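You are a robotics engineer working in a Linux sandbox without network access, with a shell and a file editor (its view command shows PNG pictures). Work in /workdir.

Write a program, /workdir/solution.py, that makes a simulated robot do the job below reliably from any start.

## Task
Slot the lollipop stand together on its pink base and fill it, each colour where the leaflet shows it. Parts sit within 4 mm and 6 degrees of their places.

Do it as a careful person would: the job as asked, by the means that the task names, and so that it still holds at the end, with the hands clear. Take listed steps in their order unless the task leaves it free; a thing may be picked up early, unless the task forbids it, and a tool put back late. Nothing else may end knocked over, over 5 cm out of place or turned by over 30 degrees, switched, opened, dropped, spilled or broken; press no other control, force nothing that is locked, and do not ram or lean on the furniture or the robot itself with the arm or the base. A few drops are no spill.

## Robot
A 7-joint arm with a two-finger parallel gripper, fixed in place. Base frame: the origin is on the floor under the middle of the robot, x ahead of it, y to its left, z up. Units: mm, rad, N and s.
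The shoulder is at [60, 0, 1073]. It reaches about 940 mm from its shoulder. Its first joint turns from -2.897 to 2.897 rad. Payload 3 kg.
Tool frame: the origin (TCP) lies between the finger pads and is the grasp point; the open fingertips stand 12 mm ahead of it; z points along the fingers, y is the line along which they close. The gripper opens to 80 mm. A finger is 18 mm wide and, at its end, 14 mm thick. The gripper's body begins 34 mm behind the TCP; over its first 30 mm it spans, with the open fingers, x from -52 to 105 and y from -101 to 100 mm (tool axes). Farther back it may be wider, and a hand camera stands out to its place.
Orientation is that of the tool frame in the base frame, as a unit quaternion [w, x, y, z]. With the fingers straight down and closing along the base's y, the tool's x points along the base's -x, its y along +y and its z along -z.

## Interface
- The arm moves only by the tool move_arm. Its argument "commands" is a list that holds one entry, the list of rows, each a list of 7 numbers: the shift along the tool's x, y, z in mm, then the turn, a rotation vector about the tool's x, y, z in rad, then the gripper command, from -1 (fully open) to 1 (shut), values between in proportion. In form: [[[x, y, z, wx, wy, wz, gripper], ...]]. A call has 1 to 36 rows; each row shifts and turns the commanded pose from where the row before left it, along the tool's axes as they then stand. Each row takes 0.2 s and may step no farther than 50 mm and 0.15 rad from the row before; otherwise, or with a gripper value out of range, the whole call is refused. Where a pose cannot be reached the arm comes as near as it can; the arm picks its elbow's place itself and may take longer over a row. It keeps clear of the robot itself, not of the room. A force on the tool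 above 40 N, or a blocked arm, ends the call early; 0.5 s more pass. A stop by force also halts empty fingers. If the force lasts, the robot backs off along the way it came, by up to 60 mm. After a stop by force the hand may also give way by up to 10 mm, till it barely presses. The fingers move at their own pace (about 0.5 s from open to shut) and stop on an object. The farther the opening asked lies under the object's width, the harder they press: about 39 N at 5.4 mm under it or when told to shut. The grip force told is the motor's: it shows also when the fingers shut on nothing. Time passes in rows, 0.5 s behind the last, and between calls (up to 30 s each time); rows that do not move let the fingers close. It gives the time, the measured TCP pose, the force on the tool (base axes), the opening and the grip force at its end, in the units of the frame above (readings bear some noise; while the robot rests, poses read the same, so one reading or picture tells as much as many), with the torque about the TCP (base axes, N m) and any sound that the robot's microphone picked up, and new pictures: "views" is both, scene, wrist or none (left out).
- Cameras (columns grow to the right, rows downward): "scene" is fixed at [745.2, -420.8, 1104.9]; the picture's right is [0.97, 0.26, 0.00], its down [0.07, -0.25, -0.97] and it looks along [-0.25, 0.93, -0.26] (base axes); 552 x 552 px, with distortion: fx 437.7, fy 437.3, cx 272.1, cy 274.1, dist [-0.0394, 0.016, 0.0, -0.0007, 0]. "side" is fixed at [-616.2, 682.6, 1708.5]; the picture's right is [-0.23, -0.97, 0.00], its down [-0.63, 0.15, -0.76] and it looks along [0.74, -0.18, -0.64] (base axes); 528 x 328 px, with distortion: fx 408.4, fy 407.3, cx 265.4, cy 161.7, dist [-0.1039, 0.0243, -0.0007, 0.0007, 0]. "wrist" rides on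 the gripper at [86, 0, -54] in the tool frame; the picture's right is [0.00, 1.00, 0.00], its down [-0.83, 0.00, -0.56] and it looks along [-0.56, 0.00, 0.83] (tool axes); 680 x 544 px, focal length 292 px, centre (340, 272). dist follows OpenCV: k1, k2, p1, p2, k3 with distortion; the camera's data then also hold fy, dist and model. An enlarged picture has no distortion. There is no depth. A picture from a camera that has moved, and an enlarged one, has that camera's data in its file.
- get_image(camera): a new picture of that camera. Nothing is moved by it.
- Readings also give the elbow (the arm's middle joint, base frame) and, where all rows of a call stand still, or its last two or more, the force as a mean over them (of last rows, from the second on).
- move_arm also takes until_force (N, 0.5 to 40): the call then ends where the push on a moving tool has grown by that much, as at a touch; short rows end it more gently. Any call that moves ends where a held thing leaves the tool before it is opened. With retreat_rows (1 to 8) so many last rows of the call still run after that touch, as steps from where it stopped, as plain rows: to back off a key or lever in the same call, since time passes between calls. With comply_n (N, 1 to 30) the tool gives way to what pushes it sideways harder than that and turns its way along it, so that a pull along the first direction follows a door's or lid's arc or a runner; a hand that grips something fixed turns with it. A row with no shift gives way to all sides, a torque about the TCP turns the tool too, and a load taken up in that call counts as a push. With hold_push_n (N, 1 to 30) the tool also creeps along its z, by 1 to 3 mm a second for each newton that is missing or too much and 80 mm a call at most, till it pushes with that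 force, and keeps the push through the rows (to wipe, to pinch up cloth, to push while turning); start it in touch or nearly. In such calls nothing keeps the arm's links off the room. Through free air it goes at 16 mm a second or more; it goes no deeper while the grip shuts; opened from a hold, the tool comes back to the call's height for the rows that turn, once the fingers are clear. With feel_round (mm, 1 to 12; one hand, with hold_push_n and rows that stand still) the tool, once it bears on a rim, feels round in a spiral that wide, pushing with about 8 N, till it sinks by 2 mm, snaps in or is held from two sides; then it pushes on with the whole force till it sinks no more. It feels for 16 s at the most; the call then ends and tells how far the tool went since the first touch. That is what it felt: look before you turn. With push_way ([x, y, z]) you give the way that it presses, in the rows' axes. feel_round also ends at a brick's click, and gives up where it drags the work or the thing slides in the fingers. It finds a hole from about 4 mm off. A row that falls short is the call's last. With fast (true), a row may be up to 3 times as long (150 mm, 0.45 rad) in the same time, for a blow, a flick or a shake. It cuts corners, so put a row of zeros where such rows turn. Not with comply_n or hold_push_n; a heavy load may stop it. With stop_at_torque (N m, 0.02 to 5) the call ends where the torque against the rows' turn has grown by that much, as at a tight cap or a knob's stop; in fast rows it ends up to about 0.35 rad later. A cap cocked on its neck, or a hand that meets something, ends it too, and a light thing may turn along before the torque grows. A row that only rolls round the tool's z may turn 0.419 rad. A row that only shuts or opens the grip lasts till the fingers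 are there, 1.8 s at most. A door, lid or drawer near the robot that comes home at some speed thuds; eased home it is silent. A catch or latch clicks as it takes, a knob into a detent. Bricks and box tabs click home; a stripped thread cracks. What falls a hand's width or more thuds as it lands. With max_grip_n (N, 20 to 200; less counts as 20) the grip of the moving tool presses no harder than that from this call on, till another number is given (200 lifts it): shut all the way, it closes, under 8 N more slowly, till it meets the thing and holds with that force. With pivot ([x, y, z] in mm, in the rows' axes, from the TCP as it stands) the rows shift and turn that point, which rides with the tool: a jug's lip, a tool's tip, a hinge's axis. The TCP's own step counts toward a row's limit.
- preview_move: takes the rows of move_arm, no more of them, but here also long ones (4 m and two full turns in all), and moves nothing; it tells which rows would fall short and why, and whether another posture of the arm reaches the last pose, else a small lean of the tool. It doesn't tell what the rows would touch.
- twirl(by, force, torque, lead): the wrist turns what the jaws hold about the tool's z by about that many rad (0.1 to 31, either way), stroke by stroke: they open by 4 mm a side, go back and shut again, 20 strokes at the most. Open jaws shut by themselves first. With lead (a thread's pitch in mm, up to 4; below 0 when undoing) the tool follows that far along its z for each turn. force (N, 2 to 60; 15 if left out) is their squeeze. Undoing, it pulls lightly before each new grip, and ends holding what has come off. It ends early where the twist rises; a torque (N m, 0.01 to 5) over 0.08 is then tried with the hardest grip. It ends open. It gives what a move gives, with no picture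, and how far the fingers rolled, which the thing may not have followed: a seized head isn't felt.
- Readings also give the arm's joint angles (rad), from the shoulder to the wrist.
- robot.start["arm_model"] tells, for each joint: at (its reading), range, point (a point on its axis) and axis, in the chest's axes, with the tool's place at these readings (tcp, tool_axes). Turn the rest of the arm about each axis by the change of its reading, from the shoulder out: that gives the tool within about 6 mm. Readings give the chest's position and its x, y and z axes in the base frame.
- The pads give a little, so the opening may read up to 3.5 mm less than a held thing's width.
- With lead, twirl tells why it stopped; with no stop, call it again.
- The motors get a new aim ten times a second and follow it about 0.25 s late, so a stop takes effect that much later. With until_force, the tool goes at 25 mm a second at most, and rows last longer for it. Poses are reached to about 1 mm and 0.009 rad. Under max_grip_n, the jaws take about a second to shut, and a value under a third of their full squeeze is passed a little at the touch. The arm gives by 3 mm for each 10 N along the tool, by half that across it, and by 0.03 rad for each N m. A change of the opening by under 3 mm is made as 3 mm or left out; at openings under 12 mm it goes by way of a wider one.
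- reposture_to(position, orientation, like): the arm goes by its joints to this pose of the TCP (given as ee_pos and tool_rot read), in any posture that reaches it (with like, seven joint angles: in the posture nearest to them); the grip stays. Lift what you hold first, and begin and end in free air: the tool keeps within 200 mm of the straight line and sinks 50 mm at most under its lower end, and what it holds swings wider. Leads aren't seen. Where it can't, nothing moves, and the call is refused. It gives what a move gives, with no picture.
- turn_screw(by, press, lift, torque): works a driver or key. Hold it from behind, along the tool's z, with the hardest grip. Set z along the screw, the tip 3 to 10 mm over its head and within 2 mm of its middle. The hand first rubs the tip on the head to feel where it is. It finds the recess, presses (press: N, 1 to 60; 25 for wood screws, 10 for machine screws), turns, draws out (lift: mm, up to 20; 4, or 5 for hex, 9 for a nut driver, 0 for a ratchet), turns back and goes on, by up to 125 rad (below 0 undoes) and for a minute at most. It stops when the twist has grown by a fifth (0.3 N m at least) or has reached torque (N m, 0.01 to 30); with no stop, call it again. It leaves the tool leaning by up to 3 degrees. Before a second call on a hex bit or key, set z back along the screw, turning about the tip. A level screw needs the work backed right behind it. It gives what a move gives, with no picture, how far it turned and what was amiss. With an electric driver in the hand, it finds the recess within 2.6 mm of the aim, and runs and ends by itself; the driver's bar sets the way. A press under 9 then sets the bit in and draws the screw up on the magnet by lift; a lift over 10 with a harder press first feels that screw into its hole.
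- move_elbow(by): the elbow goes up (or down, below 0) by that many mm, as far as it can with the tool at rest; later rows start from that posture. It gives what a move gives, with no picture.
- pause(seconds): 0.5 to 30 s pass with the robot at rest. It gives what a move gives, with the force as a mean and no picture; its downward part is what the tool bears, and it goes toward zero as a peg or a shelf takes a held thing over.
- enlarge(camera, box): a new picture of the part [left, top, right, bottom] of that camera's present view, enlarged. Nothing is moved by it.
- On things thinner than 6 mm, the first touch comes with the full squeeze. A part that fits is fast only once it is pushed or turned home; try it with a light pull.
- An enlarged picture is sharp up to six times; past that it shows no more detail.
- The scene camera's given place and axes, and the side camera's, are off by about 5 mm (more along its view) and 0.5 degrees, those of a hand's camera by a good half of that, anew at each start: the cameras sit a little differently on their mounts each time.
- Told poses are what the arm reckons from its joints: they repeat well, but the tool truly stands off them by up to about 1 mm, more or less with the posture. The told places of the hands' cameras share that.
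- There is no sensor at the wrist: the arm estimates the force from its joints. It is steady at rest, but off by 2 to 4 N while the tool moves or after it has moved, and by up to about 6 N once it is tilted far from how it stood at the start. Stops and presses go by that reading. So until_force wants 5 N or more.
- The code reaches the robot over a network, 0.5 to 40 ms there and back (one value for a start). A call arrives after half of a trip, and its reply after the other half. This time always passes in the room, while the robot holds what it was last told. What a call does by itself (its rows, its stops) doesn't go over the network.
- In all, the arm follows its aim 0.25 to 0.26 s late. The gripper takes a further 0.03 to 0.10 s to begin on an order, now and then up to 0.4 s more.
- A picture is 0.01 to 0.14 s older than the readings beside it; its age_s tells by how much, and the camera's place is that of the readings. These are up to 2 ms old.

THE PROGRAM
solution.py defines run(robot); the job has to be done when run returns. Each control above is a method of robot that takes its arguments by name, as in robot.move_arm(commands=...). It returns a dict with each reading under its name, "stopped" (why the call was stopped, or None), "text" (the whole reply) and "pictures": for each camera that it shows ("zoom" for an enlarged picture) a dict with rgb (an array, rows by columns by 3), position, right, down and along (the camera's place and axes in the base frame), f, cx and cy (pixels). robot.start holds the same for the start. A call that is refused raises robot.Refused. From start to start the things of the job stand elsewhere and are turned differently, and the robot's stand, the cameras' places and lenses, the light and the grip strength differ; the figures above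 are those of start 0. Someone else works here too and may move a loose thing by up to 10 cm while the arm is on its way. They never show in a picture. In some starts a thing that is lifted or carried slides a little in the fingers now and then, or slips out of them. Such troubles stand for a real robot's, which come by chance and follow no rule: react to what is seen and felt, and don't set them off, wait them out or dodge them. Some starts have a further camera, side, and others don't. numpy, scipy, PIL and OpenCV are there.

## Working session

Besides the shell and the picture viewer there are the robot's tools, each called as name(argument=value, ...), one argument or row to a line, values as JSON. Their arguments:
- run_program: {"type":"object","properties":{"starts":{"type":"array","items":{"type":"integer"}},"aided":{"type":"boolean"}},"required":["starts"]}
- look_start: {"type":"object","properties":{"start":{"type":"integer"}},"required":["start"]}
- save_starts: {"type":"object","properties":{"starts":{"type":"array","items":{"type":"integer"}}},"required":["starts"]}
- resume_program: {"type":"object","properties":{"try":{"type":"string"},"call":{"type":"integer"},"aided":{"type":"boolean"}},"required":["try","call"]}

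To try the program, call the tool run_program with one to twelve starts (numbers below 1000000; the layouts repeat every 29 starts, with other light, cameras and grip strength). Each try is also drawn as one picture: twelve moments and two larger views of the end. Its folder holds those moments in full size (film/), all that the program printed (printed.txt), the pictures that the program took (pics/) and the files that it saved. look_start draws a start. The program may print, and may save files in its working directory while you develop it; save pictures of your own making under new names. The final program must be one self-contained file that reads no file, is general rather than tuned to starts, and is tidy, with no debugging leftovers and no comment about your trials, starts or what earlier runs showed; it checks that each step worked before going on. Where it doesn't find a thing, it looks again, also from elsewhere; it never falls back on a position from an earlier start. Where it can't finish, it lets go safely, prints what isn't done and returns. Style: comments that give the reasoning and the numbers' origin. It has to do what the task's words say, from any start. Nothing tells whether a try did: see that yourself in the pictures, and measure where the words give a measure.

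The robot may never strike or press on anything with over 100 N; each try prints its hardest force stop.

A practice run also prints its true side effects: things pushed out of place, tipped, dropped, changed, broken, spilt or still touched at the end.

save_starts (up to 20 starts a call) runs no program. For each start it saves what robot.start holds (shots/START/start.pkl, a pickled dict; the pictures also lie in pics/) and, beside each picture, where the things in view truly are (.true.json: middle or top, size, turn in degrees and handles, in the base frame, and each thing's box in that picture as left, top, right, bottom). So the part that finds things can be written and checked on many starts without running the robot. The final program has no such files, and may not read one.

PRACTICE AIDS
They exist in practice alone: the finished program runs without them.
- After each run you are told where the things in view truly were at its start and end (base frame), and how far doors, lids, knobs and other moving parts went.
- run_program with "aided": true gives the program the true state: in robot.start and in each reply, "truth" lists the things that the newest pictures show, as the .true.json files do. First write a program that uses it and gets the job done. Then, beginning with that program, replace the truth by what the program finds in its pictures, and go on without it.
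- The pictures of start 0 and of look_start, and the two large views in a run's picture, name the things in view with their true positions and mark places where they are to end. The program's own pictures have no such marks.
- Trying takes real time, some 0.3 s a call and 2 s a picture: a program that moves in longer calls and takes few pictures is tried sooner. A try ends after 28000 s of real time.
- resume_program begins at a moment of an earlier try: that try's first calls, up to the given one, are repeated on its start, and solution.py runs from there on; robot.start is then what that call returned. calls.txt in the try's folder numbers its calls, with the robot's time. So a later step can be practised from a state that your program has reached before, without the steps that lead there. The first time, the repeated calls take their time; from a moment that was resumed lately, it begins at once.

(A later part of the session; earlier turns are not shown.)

```bash
cd /workdir && cat src/a_geometry.py src/b_kinematics.py src/c_shapes.py
```

```text
"""Slots the lollipop stand together on its pink base and fills it as the leaflet shows.

The hand camera surveys the table and is calibrated on the base. Every part is then found by fitting its edges to
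the pictures, taken with a grip that suits both where it lies and where it goes, measured again in the hand against
the stand, lowered by touch and checked. The order is the leaflet's: sides, rails, card, back row, front row.

Units are mm and rad. A pose is a 4 x 4 matrix, in the base frame unless its name says otherwise.
"""
import functools
import itertools
import typing

import cv2
import numpy as np
from numpy.linalg import inv, norm
from scipy.spatial.transform import Rotation

X, Y, Z = np.eye(3)
DEG = np.pi / 180


class Stuck(Exception):
    """The job cannot be taken further."""


class Retry(Exception):
    """This attempt at a step failed; look again and make another."""


# ---------------------------------------------------------------------------------------------------------------------
# Geometry
# ---------------------------------------------------------------------------------------------------------------------

def shift(*vector):
    pose = np.eye(4)
    pose[:3, 3] = np.ravel(vector)
    return pose


def turn(rotation_vector):
    pose = np.eye(4)
    pose[:3, :3] = cv2.Rodrigues(np.array(rotation_vector, float))[0]
    return pose


def turn_of(pose):
    return Rotation.from_matrix(pose[..., :3, :3]).as_rotvec()


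def carry(pose, points):
    return np.asarray(points, float) @ pose[:3, :3].T + pose[:3, 3]


def unit(vectors):
    return vectors / np.maximum(norm(vectors, axis=-1, keepdims=True), 1e-9)


def heading(vector):
    return np.arctan2(vector[1], vector[0])


def level(angle):
    return np.array([np.cos(angle), np.sin(angle), 0.0])


def swing(a, b):
    """The least turn that takes direction a to direction b."""
    axis = np.cross(a, b)
    return turn(unit(axis) * np.arctan2(norm(axis), a @ b))


def apart(a, b):
    """Distance and angle between two poses."""
    return norm(a[:3, 3] - b[:3, 3]), norm(turn_of(inv(a) @ b))


def box(x0, x1, y0, y1, z0, z1, coat=0.0):
    """A box is the pose of its middle, its half sizes and the thickness of a rounded coat all about it."""
    low, high = np.array([x0, y0, z0], float), np.array([x1, y1, z1], float)
    return shift((low + high) / 2), np.abs(high - low) / 2, coat


def moved(pose, boxes):
    return [(pose @ middle, half, coat) for middle, half, coat in boxes]


def balls_in(boxes, radius):
    """Rows of x, y, z, radius that fill the boxes, so densely that no panel or stick passes between them."""
    balls = []
    for middle, half, coat in boxes:
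        r = min(radius, half.min())
        axes = [np.linspace(r - h, h - r, int(np.ceil(2 * (h - r) / (1.5 * radius))) + 1) for h in half]
        centres = carry(middle, list(itertools.product(*axes)))
        balls.append(np.c_[centres, np.full(len(centres), r + coat)])
    return np.vstack(balls)


def room_round(centres, radii, boxes):
    """Least gap between any ball and any box, for each set of balls in centres (sets, balls, 3)."""
    room = np.full(len(centres), 200.0)
    centres = centres.astype(np.float32)
    flat = centres.reshape(-1, 3)
    low, high = flat.min(0) - radii.max() - 60, flat.max(0) + radii.max() + 60
    for middle, half, coat in boxes:
        extent = np.abs(middle[:3, :3]) @ half
        if np.any(middle[:3, 3] + extent < low) or np.any(middle[:3, 3] - extent > high):
            continue
        into = inv(middle).astype(np.float32)
        beyond = np.maximum(np.abs(into[:3, :3] @ flat.T + into[:3, 3:]) - half.astype(np.float32)[:, None], 0)
        gaps = np.sqrt((beyond * beyond).sum(0)).reshape(centres.shape[:2]) - radii - coat
        room = np.minimum(room, gaps.min(1))
    return room


def hidden(points, eye, boxes, grow=0.0):
    """Which of the points lie in or behind one of the boxes, as seen from the eye."""
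    blocked = np.zeros(len(points), bool)
    for middle, half, coat in boxes:
        into = inv(middle)
        start = carry(into, points).T
        ray = carry(into, eye)[:, None] - start + 1e-9
        size = (half + 0.9 * coat + grow)[:, None]
        a, b = (-size - start) / ray, (size - start) / ray
        enter, leave = np.minimum(a, b).max(0), np.maximum(a, b).min(0)
        blocked |= (enter < leave) & (leave > 0) & (enter < 1)
    return blocked


# ---------------------------------------------------------------------------------------------------------------------
# The arm's build
# ---------------------------------------------------------------------------------------------------------------------

DOWN = turn(np.pi * Y)  # fingers down, camera towards the base frame's -x

# The hand in the tool frame, from its data sheet and from enlarged pictures of it.
PALM = box(-19, 19, -102, 104, -127, -34)
BACK_BOX = box(-52, -30, -16, 16, -80, -43)
HAND_BALLS = np.vstack([
    balls_in([PALM], 13), balls_in([BACK_BOX], 6),
    [[92, 0, -65, 21], [70, 0, -77, 9], [55, 0, -84, 9], [40, 0, -91, 9]],  # camera and stalk
    [[0, 0, -130, 48], [0, 0, -170, 50], [0, 0, -215, 56], [0, -68, -128, 25]]])  # flange and wrist


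def finger_boxes(opening):
    inner = opening / 2
    return [b for s in (1, -1) for b in (box(-9, 9, s * inner, s * (inner + 14), -6, 12),
                                         box(-10, 10, s * (inner + 9), s * (inner + 20), -14, -6),
                                         box(-11, 11, s * (inner + 12), s * (inner + 26), -36, -14))]


@functools.lru_cache
def hand_balls(opening):
    fingers = finger_boxes(opening)
    return np.vstack([HAND_BALLS, balls_in(fingers[0::3], 3.5), balls_in(fingers[1::3] + fingers[2::3], 6)])


def about(axis, angles):
    """Rotation matrices about the y (1) or z (2) axis."""
    i, j = (axis + 1) % 3, (axis + 2) % 3
    matrices = np.zeros(np.shape(angles) + (3, 3))
    matrices[..., axis, axis] = 1
    matrices[..., i, i] = matrices[..., j, j] = np.cos(angles)
    matrices[..., j, i] = np.sin(angles)
    matrices[..., i, j] = -np.sin(angles)
    return matrices


class Kinematics:
    """The chain of arm_model with all joints turned to zero: they then turn about z and y in alternation."""
    AXES = (2, 1, 2, 1, 2, 1, 2)
    UPPER_ARM, FOREARM, WRIST = np.array([82.5, 0, 316]), np.array([-82.5, 0, 384]), np.array([-88.0, 0, 207])
    STRAIGHT_ELBOW = np.arctan2(82.5, 316) + np.arctan2(82.5, 384)

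    def __init__(self, start):
        self.shoulder = np.add(start["chest position"], start["arm_model"]["point"][0])
        self.low, self.high = np.array(start["arm_model"]["range"], float).T
        self.low[3] = self.STRAIGHT_ELBOW + 0.1  # a straight arm can no longer correct outwards

    def forward(self, postures):
        """Tool poses, and a point on and the direction of each joint's axis, for rows of joint angles."""
        postures = np.atleast_2d(postures)
        links = {2: self.UPPER_ARM, 3: self.FOREARM, 5: self.WRIST}
        frame, point = np.eye(3), np.tile(self.shoulder, (len(postures), 1))
        points, axes = [], []
        for joint, axis in enumerate(self.AXES):
            frame = frame @ about(axis, postures[:, joint])
            points.append(point)
            axes.append(frame[:, :, axis])
            if joint in links:
                point = point + frame @ links[joint]
        tools = np.tile(np.eye(4), (len(postures), 1, 1))
        tools[:, :3, :3], tools[:, :3, 3] = frame, point
        return tools, np.stack(points, 1), np.stack(axes, 1)

    def slack(self, postures):
        return np.minimum(postures - self.low, self.high - postures).min(-1)

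    def postures(self, tool):
        """All postures that reach a tool pose, in closed form for each of many angles of the last joint."""
        q7 = np.arange(self.low[6], self.high[6], 0.04)
        frame6 = tool[:3, :3] @ about(2, -q7)
        wrist = tool[:3, 3] - frame6 @ self.WRIST - self.shoulder
        upper, fore = norm(self.UPPER_ARM), norm(self.FOREARM)
        bend = ((wrist ** 2).sum(1) - upper ** 2 - fore ** 2) / (2 * upper * fore)
        q4 = self.STRAIGHT_ELBOW + np.arccos(np.clip(bend, -1, 1))
        # The line from shoulder to wrist is known in the forearm's frame and in the hand's: joints 5 and 6 join them.
        line4 = about(1, -q4) @ self.UPPER_ARM + self.FOREARM
        line6 = np.einsum("nji,nj->ni", frame6, wrist)
        share = line4[:, 2] / np.maximum(np.hypot(line6[:, 0], line6[:, 2]), 1e-9)
        keep = np.repeat(np.flatnonzero((np.abs(bend) < 1) & (np.abs(share) < 1)), 2)
        q7, q4, frame6, line4, line6, share = (a[keep] for a in (q7, q4, frame6, line4, line6, share))
        q6 = np.arccos(share) * (-1.0) ** np.arange(len(keep)) - np.arctan2(line6[:, 0], line6[:, 2])
        line5 = np.einsum("nij,nj->ni", about(1, q6), line6)
        q5 = heading(line4.T) - heading(line5.T)
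        frame3 = frame6 @ about(1, -q6) @ about(2, -q5) @ about(1, -q4)
        q1, q2 = heading(frame3[:, :, 2].T), np.arccos(np.clip(frame3[:, 2, 2], -1, 1))
        q3 = np.arctan2(frame3[:, 2, 1], -frame3[:, 2, 0])
        postures = np.vstack([np.c_[q1, q2, q3, q4, q5, q6, q7], np.c_[q1 + np.pi, -q2, q3 + np.pi, q4, q5, q6, q7]])
        postures = (postures - self.low) % (2 * np.pi) + self.low
        return postures[self.slack(postures) > 0.08]

    def jacobians(self, postures):
        """Tool poses, and how they follow the joints; shifts are in units of 300 mm, to weigh about like turns."""
        tools, points, axes = self.forward(postures)
        shifts = np.cross(axes, tools[:, None, :3, 3] - points) / 300
        return tools, np.concatenate([shifts, axes], 2).transpose(0, 2, 1)

    def follow(self, posture, goal):
        """The posture in which a straight move to the goal ends, or None if it runs into a joint's limit."""
        for _ in range(60):
            (tool,), (jacobian,) = self.jacobians(posture)
            error = np.r_[(goal[:3, 3] - tool[:3, 3]) / 300, turn_of(goal @ inv(tool))]
            if norm(error) < 2e-4:
                return posture
            error *= min(1, 0.08 / norm(error))
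            posture = posture + jacobian.T @ np.linalg.solve(jacobian @ jacobian.T + 1e-3 * np.eye(6), error)
            if self.slack(posture) < 0.02:
                break
        return None

    def bend_to(self, postures, points):
        """Nearby postures that put the TCP at the points, with the tool turned as little as the joints allow."""
        weights, firsts = np.array([1, 1, 1, 0.3, 0.3, 0.3]), self.forward(postures)[0]
        for _ in range(25):
            tools, jacobians = self.jacobians(postures)
            errors = np.c_[(points - tools[:, :3, 3]) / 300, turn_of(firsts @ inv(tools))] * weights
            errors *= 0.12 / np.maximum(norm(errors, axis=1, keepdims=True), 0.12)
            weighted = (jacobians * weights[:, None]).transpose(0, 2, 1)
            steps = weighted @ inv(weighted.transpose(0, 2, 1) @ weighted + 0.02 * np.eye(6)) @ errors[..., None]
            postures = np.clip(postures + steps[..., 0], self.low + 0.08, self.high - 0.08)
        return postures

    def strain(self, postures):
        """A cost that grows near joint limits, near singular postures and as the elbow sinks or swings back."""
        near_limit = np.maximum(0, 1 - np.minimum(postures - self.low, self.high - postures) / 0.4)
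        agility = np.linalg.svd(self.jacobians(postures)[1], compute_uv=False)[:, -1]
        elbow_height = self.forward(postures)[1][:, 3, 2] - self.shoulder[2]
        return (3 * (near_limit ** 2).sum(1) + 6 * np.maximum(0, 1 - agility / 0.2) ** 2
                + (330 - elbow_height) / 300 + 0.25 * postures[:, 2] ** 2)

    def arm_balls(self, postures):
        """Tool poses, and balls round elbow, forearm and wrist, whose motor stands out along joint 6."""
        tools, points, axes = self.forward(postures)
        elbow, wrist = points[:, 3], points[:, 4]
        centres = [elbow, wrist, wrist + 70 * axes[:, 5], wrist - 70 * axes[:, 5]]
        centres += [wrist - back * axes[:, 4] for back in (90, 180, 270, 360)]
        return tools, np.stack(centres, 1), np.array([105, 62, 60, 60, 85, 75, 70, 70.0])


# ---------------------------------------------------------------------------------------------------------------------
# The kit. Sizes are measured in enlarged pictures of the parts. Each part's origin is the middle of its underside, with
# x along its length; a lollipop's is the middle of its ball, with the stick pointing down.
# ---------------------------------------------------------------------------------------------------------------------

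BASE_HEIGHT, SLOT_X, SLOT_DEPTH = 24.0, 92.0, 14.0
SIDE_HEIGHT, POST_X, POST_WIDTH, FORK_X, FORK_FLOOR = 175.0, 48.5, 33.0, 48.0, 150.0
SEATS = ((6.0, 85.0), (-42.0, 40.0))  # middle and height of a side's back and front seat for a rail
LIP_HEIGHT = 10.0
RAIL_WIDTH, RAIL_HEIGHT, RAIL_NOTCH, HOLE_XS, HOLE_DEPTH = 30.0, 22.0, 5.0, (-56.0, 0.0, 56.0), 18.0
CARD_HEIGHT, CARD_THICKNESS, CARD_NOTCH = 92.0, 3.0, 12.0
BALL_RADIUS, STICK_RADIUS, STICK_START, STICK_END = 13.9, 2.05, 23.0, 77.5
GROOVE_YS, GROOVE_FLOOR, HOLDER_HEIGHT = (-44.0, 0.0, 44.0), 6.0, 26.0
SHEET_LEAN = np.arccos(265 / 297)  # an A3 sheet whose top stands 265 mm high
SHEET = turn(-SHEET_LEAN * X)  # the sheet in the leaflet's frame: x to the reader's right, z up the page
FLAVOURS = ("red", "yellow", "green")


def edge(start, end, normal_a, normal_b):
    """Samples of a convex edge: rows of place, direction and the normals of the two faces that meet in it."""
    start, end = np.array(start, float), np.array(end, float)
    count = int(max(2, 2.5 * np.sqrt(norm(end - start))))  # short edges get more than their share: they fix the ends
    places = start + np.outer((np.arange(count) + 1) / (count + 1), end - start)
    return np.hstack([places, np.tile(np.r_[unit(end - start), normal_a, normal_b], (count, 1))])


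def prism(outline, thickness):
    """Edges of a panel in the xz plane, from its outline taken anticlockwise."""
    corners = np.insert(np.array(outline, float), 1, 0, axis=1)
    half, edges = thickness / 2 * Y, []
    for before, here, after in zip(np.roll(corners, 1, 0), corners, np.roll(corners, -1, 0)):
        behind, ahead = np.cross(Y, unit(here - before)), np.cross(Y, unit(after - here))
        edges += [edge(here + s * half, after + s * half, ahead, s * Y) for s in (1, -1)]
        if behind @ (after - here) < 0:
            edges.append(edge(here - half, here + half, behind, ahead))
    return np.vstack(edges)


def slab(length, width, height):
    return prism([(-length / 2, 0), (length / 2, 0), (length / 2, height), (-length / 2, height)], width)


def notched(height, half_notch, depth):
    """Outline of a part, 216 mm long, whose two notches go over the sides."""
    notch = [(-half_notch, 0), (-half_notch, depth), (half_notch, depth), (half_notch, 0)]
    return [(-108, 0), *[(at + x, z) for at in (-SLOT_X, SLOT_X) for x, z in notch],
            (108, 0), (108, height), (-108, height)]


def rim(corners, lean):
    """Edges round an opening, taken anticlockwise from above, whose wall leans out by that much from upright."""
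    return np.vstack([edge(a, b, Z, np.cos(lean) * np.cross(Z, unit(b - a)) + np.sin(lean) * Z)
                      for a, b in zip(corners, np.roll(corners, -1, 0))])


class Shape:
    """What a kind of thing looks like (colour, edges) and what room it takes (boxes, balls)."""

    def __init__(self, name, colour, boxes, edges=None, least_score=1.2):
        self.name, self.colour, self.boxes, self.edges = name, colour, boxes, edges
        self.balls = balls_in(boxes, 8)
        self.inside = self.balls[::1 + len(self.balls) // 150, :3]
        self.least_score = least_score  # share of the edges seen plus share of the inside that has the colour

    def outline(self, eye):
        """Places, directions and outward normals of the edges that face the eye; creases have no outward normal."""
        places, directions, a, b = np.split(self.edges, 4, axis=1)
        sees_a, sees_b = (((eye - places) * normal).sum(1) > 0 for normal in (a, b))
        shown = (sees_a | sees_b) & ~hidden(places, eye, self.boxes, grow=-1.3)
        return places[shown], directions[shown], ((a + b) * (sees_a ^ sees_b)[:, None])[shown]


class Part(Shape):
    """A shape whose feet have to find their way into the stand, which they meet while still entry above their place."""

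    def __init__(self, *shape, feet, entry):
        super().__init__(*shape)
        self.feet, self.entry = np.array(feet, float), entry


class Lollipop(Part):
    def __init__(self, colour):
        super().__init__(colour + " lollipop", colour, [
            box(0, 0, 0, 0, 0, 0, BALL_RADIUS), box(0, 0, 0, 0, -18, -18, 7),
            box(0, 0, 0, 0, STICK_RADIUS - STICK_END, -STICK_START, STICK_RADIUS)],
            feet=[-STICK_END * Z], entry=HOLE_DEPTH)
        self.balls = balls_in(self.boxes, 3)
        self.inside = 9 * unit(np.array(list(itertools.product((-1, 0, 1), repeat=3))))

    def outline(self, eye):
        """The limbs of the ball (short of the wrapper's neck) and of the stick, and the stick's rounded end."""
        across = unit(np.cross(Z, eye))
        around = np.arange(0, 360, 9)[:, None] * DEG
        lean = BALL_RADIUS / norm(eye)
        ring = np.cos(around) * across + np.sin(around) * np.cross(unit(eye), across)
        normals = np.sqrt(max(0, 1 - lean ** 2)) * ring + lean * unit(eye)
        rows = [np.r_[BALL_RADIUS * n, unit(np.cross(n, eye)), n] for n in normals if n[2] > -0.35]
        rows += [np.r_[s * STICK_RADIUS * across - down * Z, Z, s * across]
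                 for s in (1, -1) for down in np.linspace(STICK_START + 4, STICK_END - 4, 16)]
        end = (STICK_RADIUS - STICK_END) * Z
        beyond = -unit(np.cross(eye - end, across))
        for angle in np.linspace(-0.6, 0.6, 7):
            n = np.cos(angle) * beyond + np.sin(angle) * across
            rows.append(np.r_[end + STICK_RADIUS * n, unit(np.cross(n, eye - end)), n])
        places, directions, normals = np.split(np.array(rows), 3, axis=1)
        rays = unit(eye - places)
        behind_ball = (norm(np.cross(places, rays), axis=1) < BALL_RADIUS + 1) & ((places * rays).sum(1) < -5)
        return places[~behind_ball], directions[~behind_ball], normals[~behind_ball]


BASE = Shape("base", "pink", [box(-118, 118, -78, 78, 0, BASE_HEIGHT)], np.vstack(
    [slab(236, 156, BASE_HEIGHT)]
    + [rim(np.array([[3.4, -65.5, 0], [3.4, 65.5, 0], [-3.4, 65.5, 0], [-3.4, -65.5, 0]]) + [x, 0, BASE_HEIGHT - 0.8], 0)
       for x in (-SLOT_X, SLOT_X)]))  # the dark of a slot begins below its chamfer
SIDE = Part("side", "wood", [
    box(-65, 65, -3, 3, 0, 40), box(-65, -57.5, -3, 3, 30, 50), box(-26.5, -10, -3, 3, 30, 50),
    box(-18, 65, -3, 3, 30, 85), box(-18, -9.5, -3, 3, 75, 95), box(21.5, 40, -3, 3, 75, 95),
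    box(32, 65, -3, 3, 75, 150), box(32, 46, -3, 3, 140, 175), box(50, 65, -3, 3, 140, 175)], prism([
        (-65, 0), (65, 0), (65, 175), (51.7, 175), (50, 172), (50, 150), (46, 150), (46, 172), (44.3, 175), (32, 175),
        (32, 95), (23, 95), (21.5, 92.5), (21.5, 85), (-9.5, 85), (-9.5, 92.5), (-11, 95), (-18, 95), (-18, 50),
        (-25, 50), (-26.5, 47.5), (-26.5, 40), (-57.5, 40), (-57.5, 47.5), (-59, 50), (-65, 50)], 6),
    feet=[-65 * X, 65 * X], entry=SLOT_DEPTH)
RAIL = Part("rail", "white", [box(-108, 108, -15, 15, 0, RAIL_HEIGHT)], np.vstack(
    [prism(notched(RAIL_HEIGHT, 3.5, RAIL_NOTCH), RAIL_WIDTH)]
    + [rim(np.array([3.9 * level(a) + [x, 0, RAIL_HEIGHT] for a in np.arange(0, 360, 30) * DEG]), 45 * DEG)
       for x in HOLE_XS]),
    feet=[-SLOT_X * X, SLOT_X * X], entry=LIP_HEIGHT + RAIL_NOTCH)
CARD = Part("card", "blue", [box(-108, 108, -1.5, 1.5, 0, CARD_HEIGHT)],
            prism(notched(CARD_HEIGHT, 3.7, CARD_NOTCH), CARD_THICKNESS), 0.65,
            feet=[-SLOT_X * X, SLOT_X * X],
            entry=SIDE_HEIGHT - FORK_FLOOR + CARD_NOTCH)
HOLDER = Shape("panel holder", "wood", [box(-115, 115, -62, 62, 0, HOLDER_HEIGHT)],
               slab(230, 124, HOLDER_HEIGHT), 0.9)
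BLOCK = Shape("drilled block", "wood", [box(-90, 90, -55, 55, 0, 28)], slab(180, 110, 28))
LEAFLET = Shape("leaflet", "white", moved(SHEET, [box(-210, 210, 0, 4, 0, 297)]),
                (slab(420, 1, 297).reshape(-1, 3) @ SHEET[:3, :3].T).reshape(-1, 12))
LOLLIPOPS = {colour: Lollipop(colour) for colour in FLAVOURS}
KIT = {LEAFLET: 1, SIDE: 2, RAIL: 2, CARD: 1, **dict.fromkeys(LOLLIPOPS.values(), 2)}


class Thing:
    """One thing on the table, in the hand or in the stand."""

    def __init__(self, shape, pose):
        self.shape, self.pose = shape, pose

    @property
    def boxes(self):
        return moved(self.pose, self.shape.boxes)

    @property
    def middle(self):
        return carry(self.pose, self.shape.balls[:, :3].mean(0))


def boxes_of(things, but=()):
    return [b for thing in things if thing not in but for b in thing.boxes]
```

```bash
cd /workdir && cat src/d_vision.py src/e_finding.py
```

```text
# ---------------------------------------------------------------------------------------------------------------------
# Pictures, and fitting shapes to them
# ---------------------------------------------------------------------------------------------------------------------

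# Middle and half width of the hue (degrees), least and greatest saturation and least brightness, under white light.
COLOURS = {"pink": (338, 12, 0.40, 1.1, 0.10), "red": (359, 11, 0.22, 1.1, 0.10), "yellow": (55, 11, 0.25, 1.1, 0.15),
           "green": (120, 35, 0.20, 1.1, 0.06), "wood": (31, 14, 0.27, 0.80, 0.10), "blue": (207, 16, 0.55, 1.1, 0.10),
           "table": (210, 25, 0.13, 0.50, 0.10), "white": (0, 200, -0.1, 0.17, 0.50)}


def ramp(value, width):
    return np.clip(0.5 + value / width, 0, 1)


def likeness(rgb, colour):
    """How well each pixel fits a colour's name, from 0 to 1."""
    hue, saturation, value = cv2.split(cv2.cvtColor(rgb, cv2.COLOR_RGB2HSV))
    middle, half, least, most, dimmest = COLOURS[colour]
    return (ramp(half - np.abs((hue - middle + 180) % 360 - 180), 6) * ramp(saturation - least, 0.08)
            * ramp(most - saturation, 0.08) * ramp(value - dimmest, 0.5 * dimmest))


class Camera:
    """What has to be learnt of a camera at each start: its colour cast, and how it sits off its told place."""

    def __init__(self):
        self.gains, self.offset = np.ones(3, np.float32), np.eye(4)


class View:
    """A picture without distortion, with the boxes (hand, held part) that stood before the camera."""

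    def __init__(self, picture, camera, screens=()):
        self.camera, self.screens, self.raw = camera, list(screens), picture["rgb"]
        self.told = shift(picture["position"])
        self.told[:3, :3] = Rotation.from_matrix(np.c_[picture["right"], picture["down"], picture["along"]]).as_matrix()
        self.focal = picture["f"]
        self.centre = np.array([picture["cx"], picture["cy"]]) - 0.5  # from the picture's corner to array indices
        balanced = np.minimum(self.raw * (camera.gains / np.float32(255)), 1)  # keeps an overexposed white white
        self.rgb = cv2.GaussianBlur(balanced, (0, 0), 0.7)

    @property
    def pose(self):
        return self.told @ self.camera.offset

    def pixels_of(self, ahead):
        """Pixels of points that are given in the camera's frame."""
        return self.centre + self.focal * ahead[..., :2] / np.maximum(ahead[..., 2:], 1e-3)

    def project(self, points):
        return self.pixels_of(carry(inv(self.pose), points))

    def at_height(self, pixel, height):
        ray = self.pose[:3, :3] @ np.r_[(pixel - self.centre) / self.focal, 1]
        return self.pose[:3, 3] + np.multiply.outer((height - self.pose[2, 3]) / min(ray[2], -1e-3), ray)

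    def shows(self, points, screens=()):
        pixels = self.project(points)
        shown = np.all((pixels > 3) & (pixels < np.array(self.rgb.shape[1::-1]) - 4), axis=-1)
        shown[shown] = ~hidden(points[shown], self.pose[:3, 3], self.screens, grow=1.5)
        shown[shown] = ~hidden(points[shown], self.pose[:3, 3], screens, grow=-0.3)
        return shown

    def sample(self, pixels):
        pixels = np.clip(pixels, -9, 9999).astype(np.float32)
        return cv2.remap(self.rgb, pixels[..., 0], pixels[..., 1], cv2.INTER_LINEAR, borderMode=cv2.BORDER_REPLICATE)


class Sighting:
    """The steps in colour that one view shows near the expected edges of one thing."""
    CHOICES = 5

    def __init__(self, view, shape, pose, screens):
        self.view, self.shape = view, shape
        places, directions, outward = shape.outline(carry(inv(pose), view.pose[:3, 3]))
        pixels = view.project(carry(pose, places))
        along = view.project(carry(pose, places + 0.1 * directions)) - pixels
        scale = view.focal / norm(carry(pose, places) - view.pose[:3, 3], axis=1)
        keep = view.shows(carry(pose, places), screens) & (norm(along, axis=1) > 0.01 * scale)  # not seen end on
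        self.places, self.pixels, self.along = places[keep], pixels[keep], unit(along[keep])
        self.normals = self.along[:, ::-1] * [1, -1]
        out = ((view.project(carry(pose, self.places + 0.1 * outward[keep])) - self.pixels) * self.normals).sum(1)
        self.normals[out < 0] *= -1
        self.on_outline = outward[keep].any(1)

    def search(self, reach):
        """Notes, for each edge sample, the strongest few steps within its reach (pixels) across the edge."""
        offsets = np.arange(-np.ceil(reach.max()) - 3, np.ceil(reach.max()) + 3.1, 0.5)
        lines = self.pixels[:, None] + offsets[:, None] * self.normals[:, None]
        profile = sum(self.view.sample(lines + aside * self.along[:, None]) for aside in (-1, 0, 1)) / 3
        own = likeness(profile, self.shape.colour)
        if isinstance(self.shape, Lollipop):  # stick and print are white
            own = np.maximum(own * (self.places[:, 2:] > -STICK_START), likeness(1.5 * profile, "white"))
        inside, outside = own[:, :-8], own[:, 8:]
        step = norm(profile[:, 3:] - profile[:, :-3], axis=2)
        step = (step[:, 1:] + step[:, :-1]) / 2
        before, here, after = step[:, 1:-3], step[:, 2:-2], step[:, 3:-1]
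        # A sharpening camera rings beside a strong step, so weak neighbours of one do not count.
        peak = (here > before) & (here >= after) & (here > 0.3 * cv2.dilate(here, np.ones((1, 13), np.uint8)))
        peak &= np.abs(offsets[4:-4]) <= reach[:, None]
        contrast = here / (0.15 + profile[:, 4:-4].max(2))
        strength = peak * contrast ** 2 / (contrast ** 2 + 0.06 ** 2)
        strength *= np.where(self.on_outline[:, None], 0.3 + 0.3 * inside + 0.4 * inside * (1 - outside), 0.6)
        places = offsets[4:-4] + 0.25 * (after - before) / np.maximum(2 * here - before - after, 1e-6) * peak
        best = np.argsort(-strength, axis=1)[:, :self.CHOICES]
        self.steps, self.strengths, self.coloured = (np.take_along_axis(a, best, 1) for a in (places, strength, inside))

    def offsets(self, camera_from_thing):
        return ((self.view.pixels_of(carry(camera_from_thing, self.places)) - self.pixels) * self.normals).sum(1)


class Fit:
    """Finds the values, in units of their spread, at which the expected edges lie best on the seen ones.

    arrange(values) gives the pose of each of the shapes, and may also set the camera's offset. support is the share
    of the expected edges that were seen, for the direction of motion in which that share is least: a rail that has
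    slid along itself fails by its ends. colour is the share of the seen outline with the right colour inside.
    """

    def __init__(self, shapes, views, arrange, count, screens=()):
        self.values, self.share, self.support, self.colour, self.samples = np.zeros(count), 0.0, 0.0, 0.0, 0
        self.covariance = np.eye(count)
        for widest, starts in ((60, 40), (5, 1), (2.5, 1)):
            poses = arrange(self.values)
            sightings = []
            for index, view in itertools.product(range(len(shapes)), views):
                others = [b for k, shape in enumerate(shapes) if k != index for b in moved(poses[k], shape.boxes)]
                sighting = Sighting(view, shapes[index], poses[index], [*screens, *others])
                if len(sighting.places):
                    sightings.append((index, sighting))
            self.samples = sum(len(s.places) for _, s in sightings)
            if self.samples < 15:
                self.share = self.support = 0.0
                break
            slopes = self.slopes(sightings, arrange)
            for (_, sighting), slope in zip(sightings, slopes):
                sighting.search(np.clip(2.5 * norm(slope, axis=1) + 2, 0, widest))
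            self.settle([s for _, s in sightings], np.vstack(slopes), starts, widest)
        self.poses = arrange(self.values)

    def slopes(self, sightings, arrange):
        """How far each edge sample moves across its edge for a unit of each value."""
        columns = []
        for nudge in np.eye(len(self.values)) * 0.01:
            poses = arrange(self.values + nudge)
            columns.append([s.offsets(inv(s.view.pose) @ poses[index]) / 0.01 for index, s in sightings])
        return [np.stack(of_sighting, 1) for of_sighting in zip(*columns)]

    def settle(self, sightings, slopes, starts, widest):
        """From several starts at once: share each sample among its steps, solve, and narrow the sharing."""
        steps, strengths, coloured, on_outline = (np.concatenate([getattr(s, name) for s in sightings])
                                                  for name in ("steps", "strengths", "coloured", "on_outline"))
        identity = np.eye(len(self.values))
        changes = np.random.default_rng(0).normal(size=(starts, len(identity))) * (np.arange(starts) > 0)[:, None]
        alike = max(1, len(steps) / 60)  # neighbouring samples err alike, so they count as about 60 in all
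        first = np.clip(0.5 * np.median(norm(slopes, axis=1)), 1, widest / 3)
        for width in np.r_[np.geomspace(first, 0.6, 9), 0.6, 0.6]:
            errors = steps - (changes @ slopes.T)[:, :, None]
            pull = strengths * np.exp(-0.5 * (errors / width) ** 2)
            share = pull / (pull.sum(2, keepdims=True) + 0.15) / (alike * width ** 2)
            normal = (slopes.T * share.sum(2)[:, None, :]) @ slopes + identity
            wanted = (share * errors).sum(2) @ slopes - (self.values + changes)
            changes = changes + np.linalg.solve(normal, wanted[..., None])[..., 0]
        best = np.argmax(pull.max(2).sum(1) / alike - 0.15 * ((self.values + changes) ** 2).sum(1))
        self.values, self.covariance = self.values + changes[best], inv(normal[best])
        matched = (np.abs(errors[best]) < 1.3) & (strengths > 0.12)
        seen, due = matched.any(1), matched.any(1) | on_outline  # a crease may be lit so evenly that it does not show
        told, possible = (slopes[k].T @ slopes[k] + 4 * alike * identity for k in (seen, due))
        self.share = seen.sum() / max(due.sum(), 1)
        self.support = min(np.linalg.eigvals(inv(possible) @ told).real.min(), self.share)
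        self.colour = (coloured * matched).max(1)[on_outline].sum() / max((seen & on_outline).sum(), 1)

    @property
    def pose(self):
        return self.poses[0]

    @property
    def good(self):
        return self.support > 0.42 and self.colour > 0.3


def fit_things(things, views, shifts, turns, screens=(), frame=None):
    """Fits things as one body that may be off by about shifts (mm) and turns (rad) along and about a frame's axes."""
    frame = shift(things[0].middle) if frame is None else frame
    spread = np.r_[np.broadcast_to(shifts, 3), np.broadcast_to(turns, 3)]
    local = [inv(frame) @ thing.pose for thing in things]

    def arrange(values):
        change = frame @ shift((values * spread)[:3]) @ turn((values * spread)[3:])
        return [change @ pose for pose in local]

    return Fit([thing.shape for thing in things], views, arrange, 6, screens)


def calibrate(camera, base, views):
    """Fits the base and the camera's offset (told as about 3 mm and 0.3 degrees) to views from all round."""
    spread = np.array([6, 6, 6, 0.002, 0.002, 0.04, 3, 3, 4, 0.006, 0.006, 0.006])

    def arrange(values):
        place, lean, offset, twist = np.split(values * spread, 4)
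        camera.offset = shift(offset) @ turn(twist)
        return [base.pose @ shift(place) @ turn(lean)]

    return Fit([BASE], views, arrange, 12)


# ---------------------------------------------------------------------------------------------------------------------
# Finding things whose places are not known
# ---------------------------------------------------------------------------------------------------------------------

def blobs(view, colour, closing=3):
    """Area, middle and box of each patch of a colour, the largest first."""
    mask = (likeness(view.rgb, colour) > 0.5).astype(np.uint8)
    mask = cv2.morphologyEx(mask, cv2.MORPH_CLOSE, cv2.getStructuringElement(cv2.MORPH_ELLIPSE, (closing, closing)))
    count, _, stats, middles = cv2.connectedComponentsWithStats(mask)
    return sorted(((stats[k, 4], middles[k], stats[k, :4]) for k in range(1, count)), key=lambda blob: -blob[0])


def base_rays(views):
    """Eye and direction towards the base, for each view that shows a large pink patch whole."""
    rays = []
    for view in views:
        for area, middle, (left, top, width, height) in blobs(view, "pink", 7)[:1]:
            if area > 2500 and min(left, top) > 0 and left + width < view.rgb.shape[1]:
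                eye = view.pose[:3, 3]
                rays.append((eye, unit(view.at_height(middle, eye[2] - 100) - eye)))
    return rays


def meeting_point(rays):
    across = [np.eye(3) - np.outer(direction, direction) for _, direction in rays]
    return np.linalg.solve(sum(across), sum(a @ eye for a, (eye, _) in zip(across, rays)))


class Plan:
    """The views' colours laid on a level plane. What lies in that plane is sharp, and all else smears."""
    CELL = 4.0

    def __init__(self, views, middle, half_size, height):
        ticks = np.arange(-half_size, half_size + 1, self.CELL)
        self.points = np.stack([*np.meshgrid(ticks + middle[0], ticks + middle[1]),
                                np.full((len(ticks),) * 2, float(height))], -1)
        self.layers = [(view.sample(view.project(self.points)), view.shows(self.points)) for view in views]

    def of(self, colour):
        return (sum(likeness(rgb, colour) * shown for rgb, shown in self.layers)
                / np.maximum(sum(shown for _, shown in self.layers), 1)).astype(np.float32)

    def table_outline(self):
        count, labels, stats, _ = cv2.connectedComponentsWithStats(
            cv2.morphologyEx((self.of("table") > 0.6).astype(np.uint8), cv2.MORPH_OPEN, np.ones((5, 5), np.uint8)))
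        large = [k for k in range(1, count) if stats[k, 4] > 0.05 * stats[1:, 4].max()]
        return cv2.convexHull(self.points[np.isin(labels, large)][:, :2].astype(np.float32))

    def matches(self, colours, footprint, surround, full_turn=False):
        """Level poses, the best first, at which the footprint has the colours and the rest of the surround is table."""
        evidence = sum(self.of(colour) for colour in colours) - self.of("table")
        radius = int(norm(surround, axis=1).max() / self.CELL) + 1
        angles = np.arange(0, 360 if full_turn else 180, 4) * DEG
        scores = []
        for angle in angles:
            inner, outer = (cv2.fillPoly(np.zeros((2 * radius + 1,) * 2, np.float32), [np.int32(
                16 * (np.dot(polygon, about(2, angle)[:2, :2].T) / self.CELL + radius))], 1.0, shift=4)
                for polygon in (footprint, surround))
            ring = outer * (1 - inner)
            scores.append(cv2.filter2D(evidence, -1, 0.6 * inner / inner.sum() - 0.4 * ring / ring.sum()))
        best, which = np.max(scores, 0), np.argmax(scores, 0)
        peaks = np.argwhere((best == cv2.dilate(best, np.ones((9, 9), np.uint8))) & (best > 0.33))
        return [shift(self.points[i, j]) @ turn(angles[which[i, j]] * Z)
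                for i, j in sorted(peaks, key=lambda peak: -best[tuple(peak)])[:8]]


def rectangle(length, width, ahead=0.0):
    return np.array([[1, 1], [-1, 1], [-1, -1], [1, -1]]) * [length / 2, width / 2] + [0, ahead]


class Scene:
    """All that is known to be on the table."""

    def __init__(self):
        self.table_height, self.table_outline, self.things = 0.0, None, []

    def missing(self):
        return [shape.name for shape, count in KIT.items() if len(self.all(shape)) < count]

    def gone(self, thing, views):
        """Whether the views look on the thing's place and show another colour there."""
        points, screens = carry(thing.pose, thing.shape.inside), boxes_of(self.things, [thing])
        shown = sum(view.shows(points, screens).mean() for view in views)
        return shown > 0.6 and colour_share(views, points[None], thing.shape.colour, screens)[0] < 0.15

    def all(self, shape):
        return [thing for thing in self.things if thing.shape is shape]

    def from_edge(self, point):
        """How far inside the table's outline a point lies."""
        return cv2.pointPolygonTest(self.table_outline, (float(point[0]), float(point[1])), True)

    def possible(self, thing, leeway=0):
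        """Whether a thing can be there: over the table, not inside another, and, if a lollipop, not afloat."""
        bearers = self.all(HOLDER) if thing.shape in (SIDE, CARD) else []
        centres = carry(thing.pose, thing.shape.balls[:, :3])
        gaps = room_round(centres[:, None], np.zeros(1), boxes_of(self.things, bearers))
        if self.from_edge(thing.pose[:3, 3]) < -30:
            return False
        if isinstance(thing.shape, Lollipop):
            lies = min(gaps[0], centres[0, 2] - self.table_height) < BALL_RADIUS + 9 + leeway
            return gaps[0] > 6 and (lies or (thing.pose[2, 2] > 0.3 and gaps.min() < 5 + leeway))
        return np.mean(gaps < 4) < 0.08

    def add_best(self, shape, guesses, views, shifts, turns, count):
        """Fits the shape from each guess, and adds the best fits until there are count things of this shape."""
        screens, scored = boxes_of(self.things), []
        for guess in guesses:
            if self.possible(Thing(shape, guess), leeway=15):
                fit = fit_things([Thing(shape, guess)], views, shifts, turns, screens)
                filled = colour_share(views, carry(fit.pose, shape.inside)[None], shape.colour, screens)[0]
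                scored += [(fit.support + filled, fit)] if fit.good else []
        for score, fit in sorted(scored, key=lambda entry: -entry[0]):
            if score > shape.least_score and len(self.all(shape)) < count and self.possible(Thing(shape, fit.pose)):
                again = fit_things([Thing(shape, fit.pose)], views, shifts, turns, boxes_of(self.things))
                self.things.append(Thing(shape, max(fit, again, key=lambda fit: fit.support).pose))

    def plan(self, views, height):
        low, high = self.table_outline.min(0)[0], self.table_outline.max(0)[0]
        return Plan(views, (low + high) / 2, (high - low).max() / 2, self.table_height + height)

    def find_slabs(self, shape, colours, views, count):
        """Things that stand flat on the table and are oblong from above."""
        if len(self.all(shape)) < count:
            length, width, height = 2 * shape.boxes[0][1]
            tops = self.plan(views, height).matches(colours, rectangle(length, width),
                                                    rectangle(length + 40, width + 40))
            self.add_best(shape, [top @ shift(-height * Z) for top in tops], views, (6, 6, 0.5),
                          (0.003, 0.003, 0.05), count)

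    def find_leaflet(self, views):
        """Only the sheet's foot lies in the table's plane: it is a white band with the table before it."""
        if not self.all(LEAFLET):
            feet = self.plan(views, 0).matches(["white"], rectangle(420, 30, 15), rectangle(480, 50, -5), True)
            self.add_best(LEAFLET, feet[:3], views, (10, 10, 1), (0.015, 0.015, 0.04), 1)

    def find_racked(self, shape, views, count):
        """Panels in the holder: slides the shape along each groove, either way round, to where its colour is."""
        for holder in self.all(HOLDER) if len(self.all(shape)) < count else []:
            inside = shape.balls[shape.balls[:, 2] > 25, :3]
            high = shape.edges[(shape.edges[:, 2] > 45) & (shape.edges[:, 10] > 0.5)]
            outside = (high[:, :3] + 10 * high[:, 6:9]) * [1, 0, 1]
            guesses = []
            for groove in GROOVE_YS:
                poses = [holder.pose @ shift(x, groove, GROOVE_FLOOR) @ turn(angle * Z)
                         for x in range(-70, 71, 4) for angle in ((0, np.pi) if shape is SIDE else (0,))]
                within, beyond = (colour_share(views, np.array([carry(pose, points) for pose in poses]), shape.colour,
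                                               boxes_of(self.all(CARD))) for points in (inside, outside))
                best = np.argmax(within - 0.5 * beyond)
                if within[best] > 0.08:  # views from straight above show little of a panel's face
                    guesses.append(poses[best])
            self.add_best(shape, guesses, views, (3, 3, 1), (0.02, 0.02, 0.02), count)

    def find_lollipops(self, colour, views, count):
        """Follows the ray through each patch of the colour to the height at which the other views show it too."""
        shape, screens, balls = LOLLIPOPS[colour], boxes_of(self.things), []
        if len(self.all(shape)) >= count:
            return
        rises = np.r_[BALL_RADIUS:190:3]
        for view in views:
            for area, middle, _ in blobs(view, colour, 5)[:12]:
                centres = view.at_height(middle, self.table_height + rises)
                sizes = np.pi * (view.focal * BALL_RADIUS / carry(inv(view.pose), centres)[:, 2]) ** 2
                likely = (area > 0.3 * sizes) & (area < 5 * sizes) & view.shows(centres, screens)
                likely &= room_round(centres[:, None], np.zeros(1), screens) > 8
                if likely.any() and self.from_edge(centres[likely][-1]) > -150:
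                    share = colour_share(views, centres[:, None] + shape.inside, colour, screens) * likely - rises / 1500
                    if share.max() > 0.3:
                        balls.append((share.max(), centres[np.argmax(share)]))
        centres = []
        for _, centre in sorted(balls, key=lambda ball: -ball[0]):
            if all(norm(centre - other) > 15 for other in centres) and self.from_edge(centre) > -30:
                centres.append(centre)
        guesses = [shift(centre - 3 * way) @ swing(-Z, way)  # the wrapper's frill draws the patch towards the stick
                   for centre in centres[:6] for way in self.stick_ways(centre, views)]
        self.add_best(shape, guesses, views, 3, 0.1, count)

    def stick_ways(self, centre, views):
        """The likeliest directions of a ball's stick: those of a white line that is brighter than its two flanks."""
        ways = np.array([np.cos(dip) * level(angle) - np.sin(dip) * Z for dip in np.arange(-21, 91, 6) * DEG
                         for angle in np.arange(0, 360, 3 / max(np.cos(dip), 0.05)) * DEG])
        ways = ways[centre[2] + STICK_END * ways[:, 2] > self.table_height - 12]
        points = centre + ways[:, None] * np.linspace(STICK_START + 4, STICK_END - 4, 10)[:, None]
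        total, seen = np.zeros(len(ways)), np.zeros(len(ways))
        for view in views:
            pixels, shown = view.project(points), view.shows(points, boxes_of(self.things))
            flank = unit(pixels[:, -1:] - pixels[:, :1])[..., ::-1] * [1, -1] * (
                7 * view.focal / norm(centre - view.pose[:3, 3]))
            white = [view.sample(pixels + aside * flank).min(2) for aside in (-1, -0.25, 0, 0.25, 1)]
            ridge = np.max(white[1:4], 0) - np.maximum(white[0], white[4])
            total, seen = total + (np.clip(ridge, -0.02, 0.15) * shown).sum(1), seen + shown.sum(1)
        scores, chosen = total / (seen + 0.2 * seen.max() + 1), []
        for index in np.argsort(-scores)[:200]:
            if scores[index] > 0.4 * scores.max() and all(ways[index] @ way < np.cos(20 * DEG) for way in chosen):
                chosen.append(ways[index])
        return chosen[:3]

    def find_missing(self, views):
        """Large things come first, since they hide smaller ones and bear prints that look like them."""
        self.find_leaflet(views)
        self.find_slabs(HOLDER, ["wood", "blue"], views, 1)
        self.find_slabs(BLOCK, ["wood"], views, 1)
        self.find_racked(CARD, views, 1)
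        self.find_racked(SIDE, views, 2)
        self.find_slabs(RAIL, ["white"], views, 2)
        for colour in FLAVOURS:
            self.find_lollipops(colour, views, 2)


def colour_share(views, points, colour, screens):
    """For each set of points (sets, points, 3), the share of their sightings that have the colour."""
    total, seen = np.zeros(len(points)), np.zeros(len(points))
    for view in views:
        shown = view.shows(points, screens)
        total += (likeness(view.sample(view.project(points)), colour) * shown).sum(1)
        seen += shown.sum(1)
    return total / (seen + 0.5 * points.shape[1])  # a glimpse of a few points proves little


def read_leaflet(leaflet, views):
    """The colours of the back and the front row, from the left, or None if the views do not show them clearly.

    The leaflet's last panel shows the stand from above, card at the top, with the balls at these places on the page.
    """
    spots = np.array([[carry(leaflet.pose @ SHEET, [x + dx, 0, z + dz]) for dx in (-2, 0, 2) for dz in (-2, 0, 2)]
                      for z in (67, 48) for x in (130, 151.5, 173)])
    shares = np.array([colour_share(views, spots, colour, []) for colour in FLAVOURS])
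    colours, (_, second, first) = [FLAVOURS[k] for k in shares.argmax(0)], np.sort(shares, 0)
    if np.all(first > second + 0.2) and sorted(colours) == sorted(2 * FLAVOURS):
        return colours[:3], colours[3:]
    return None
```

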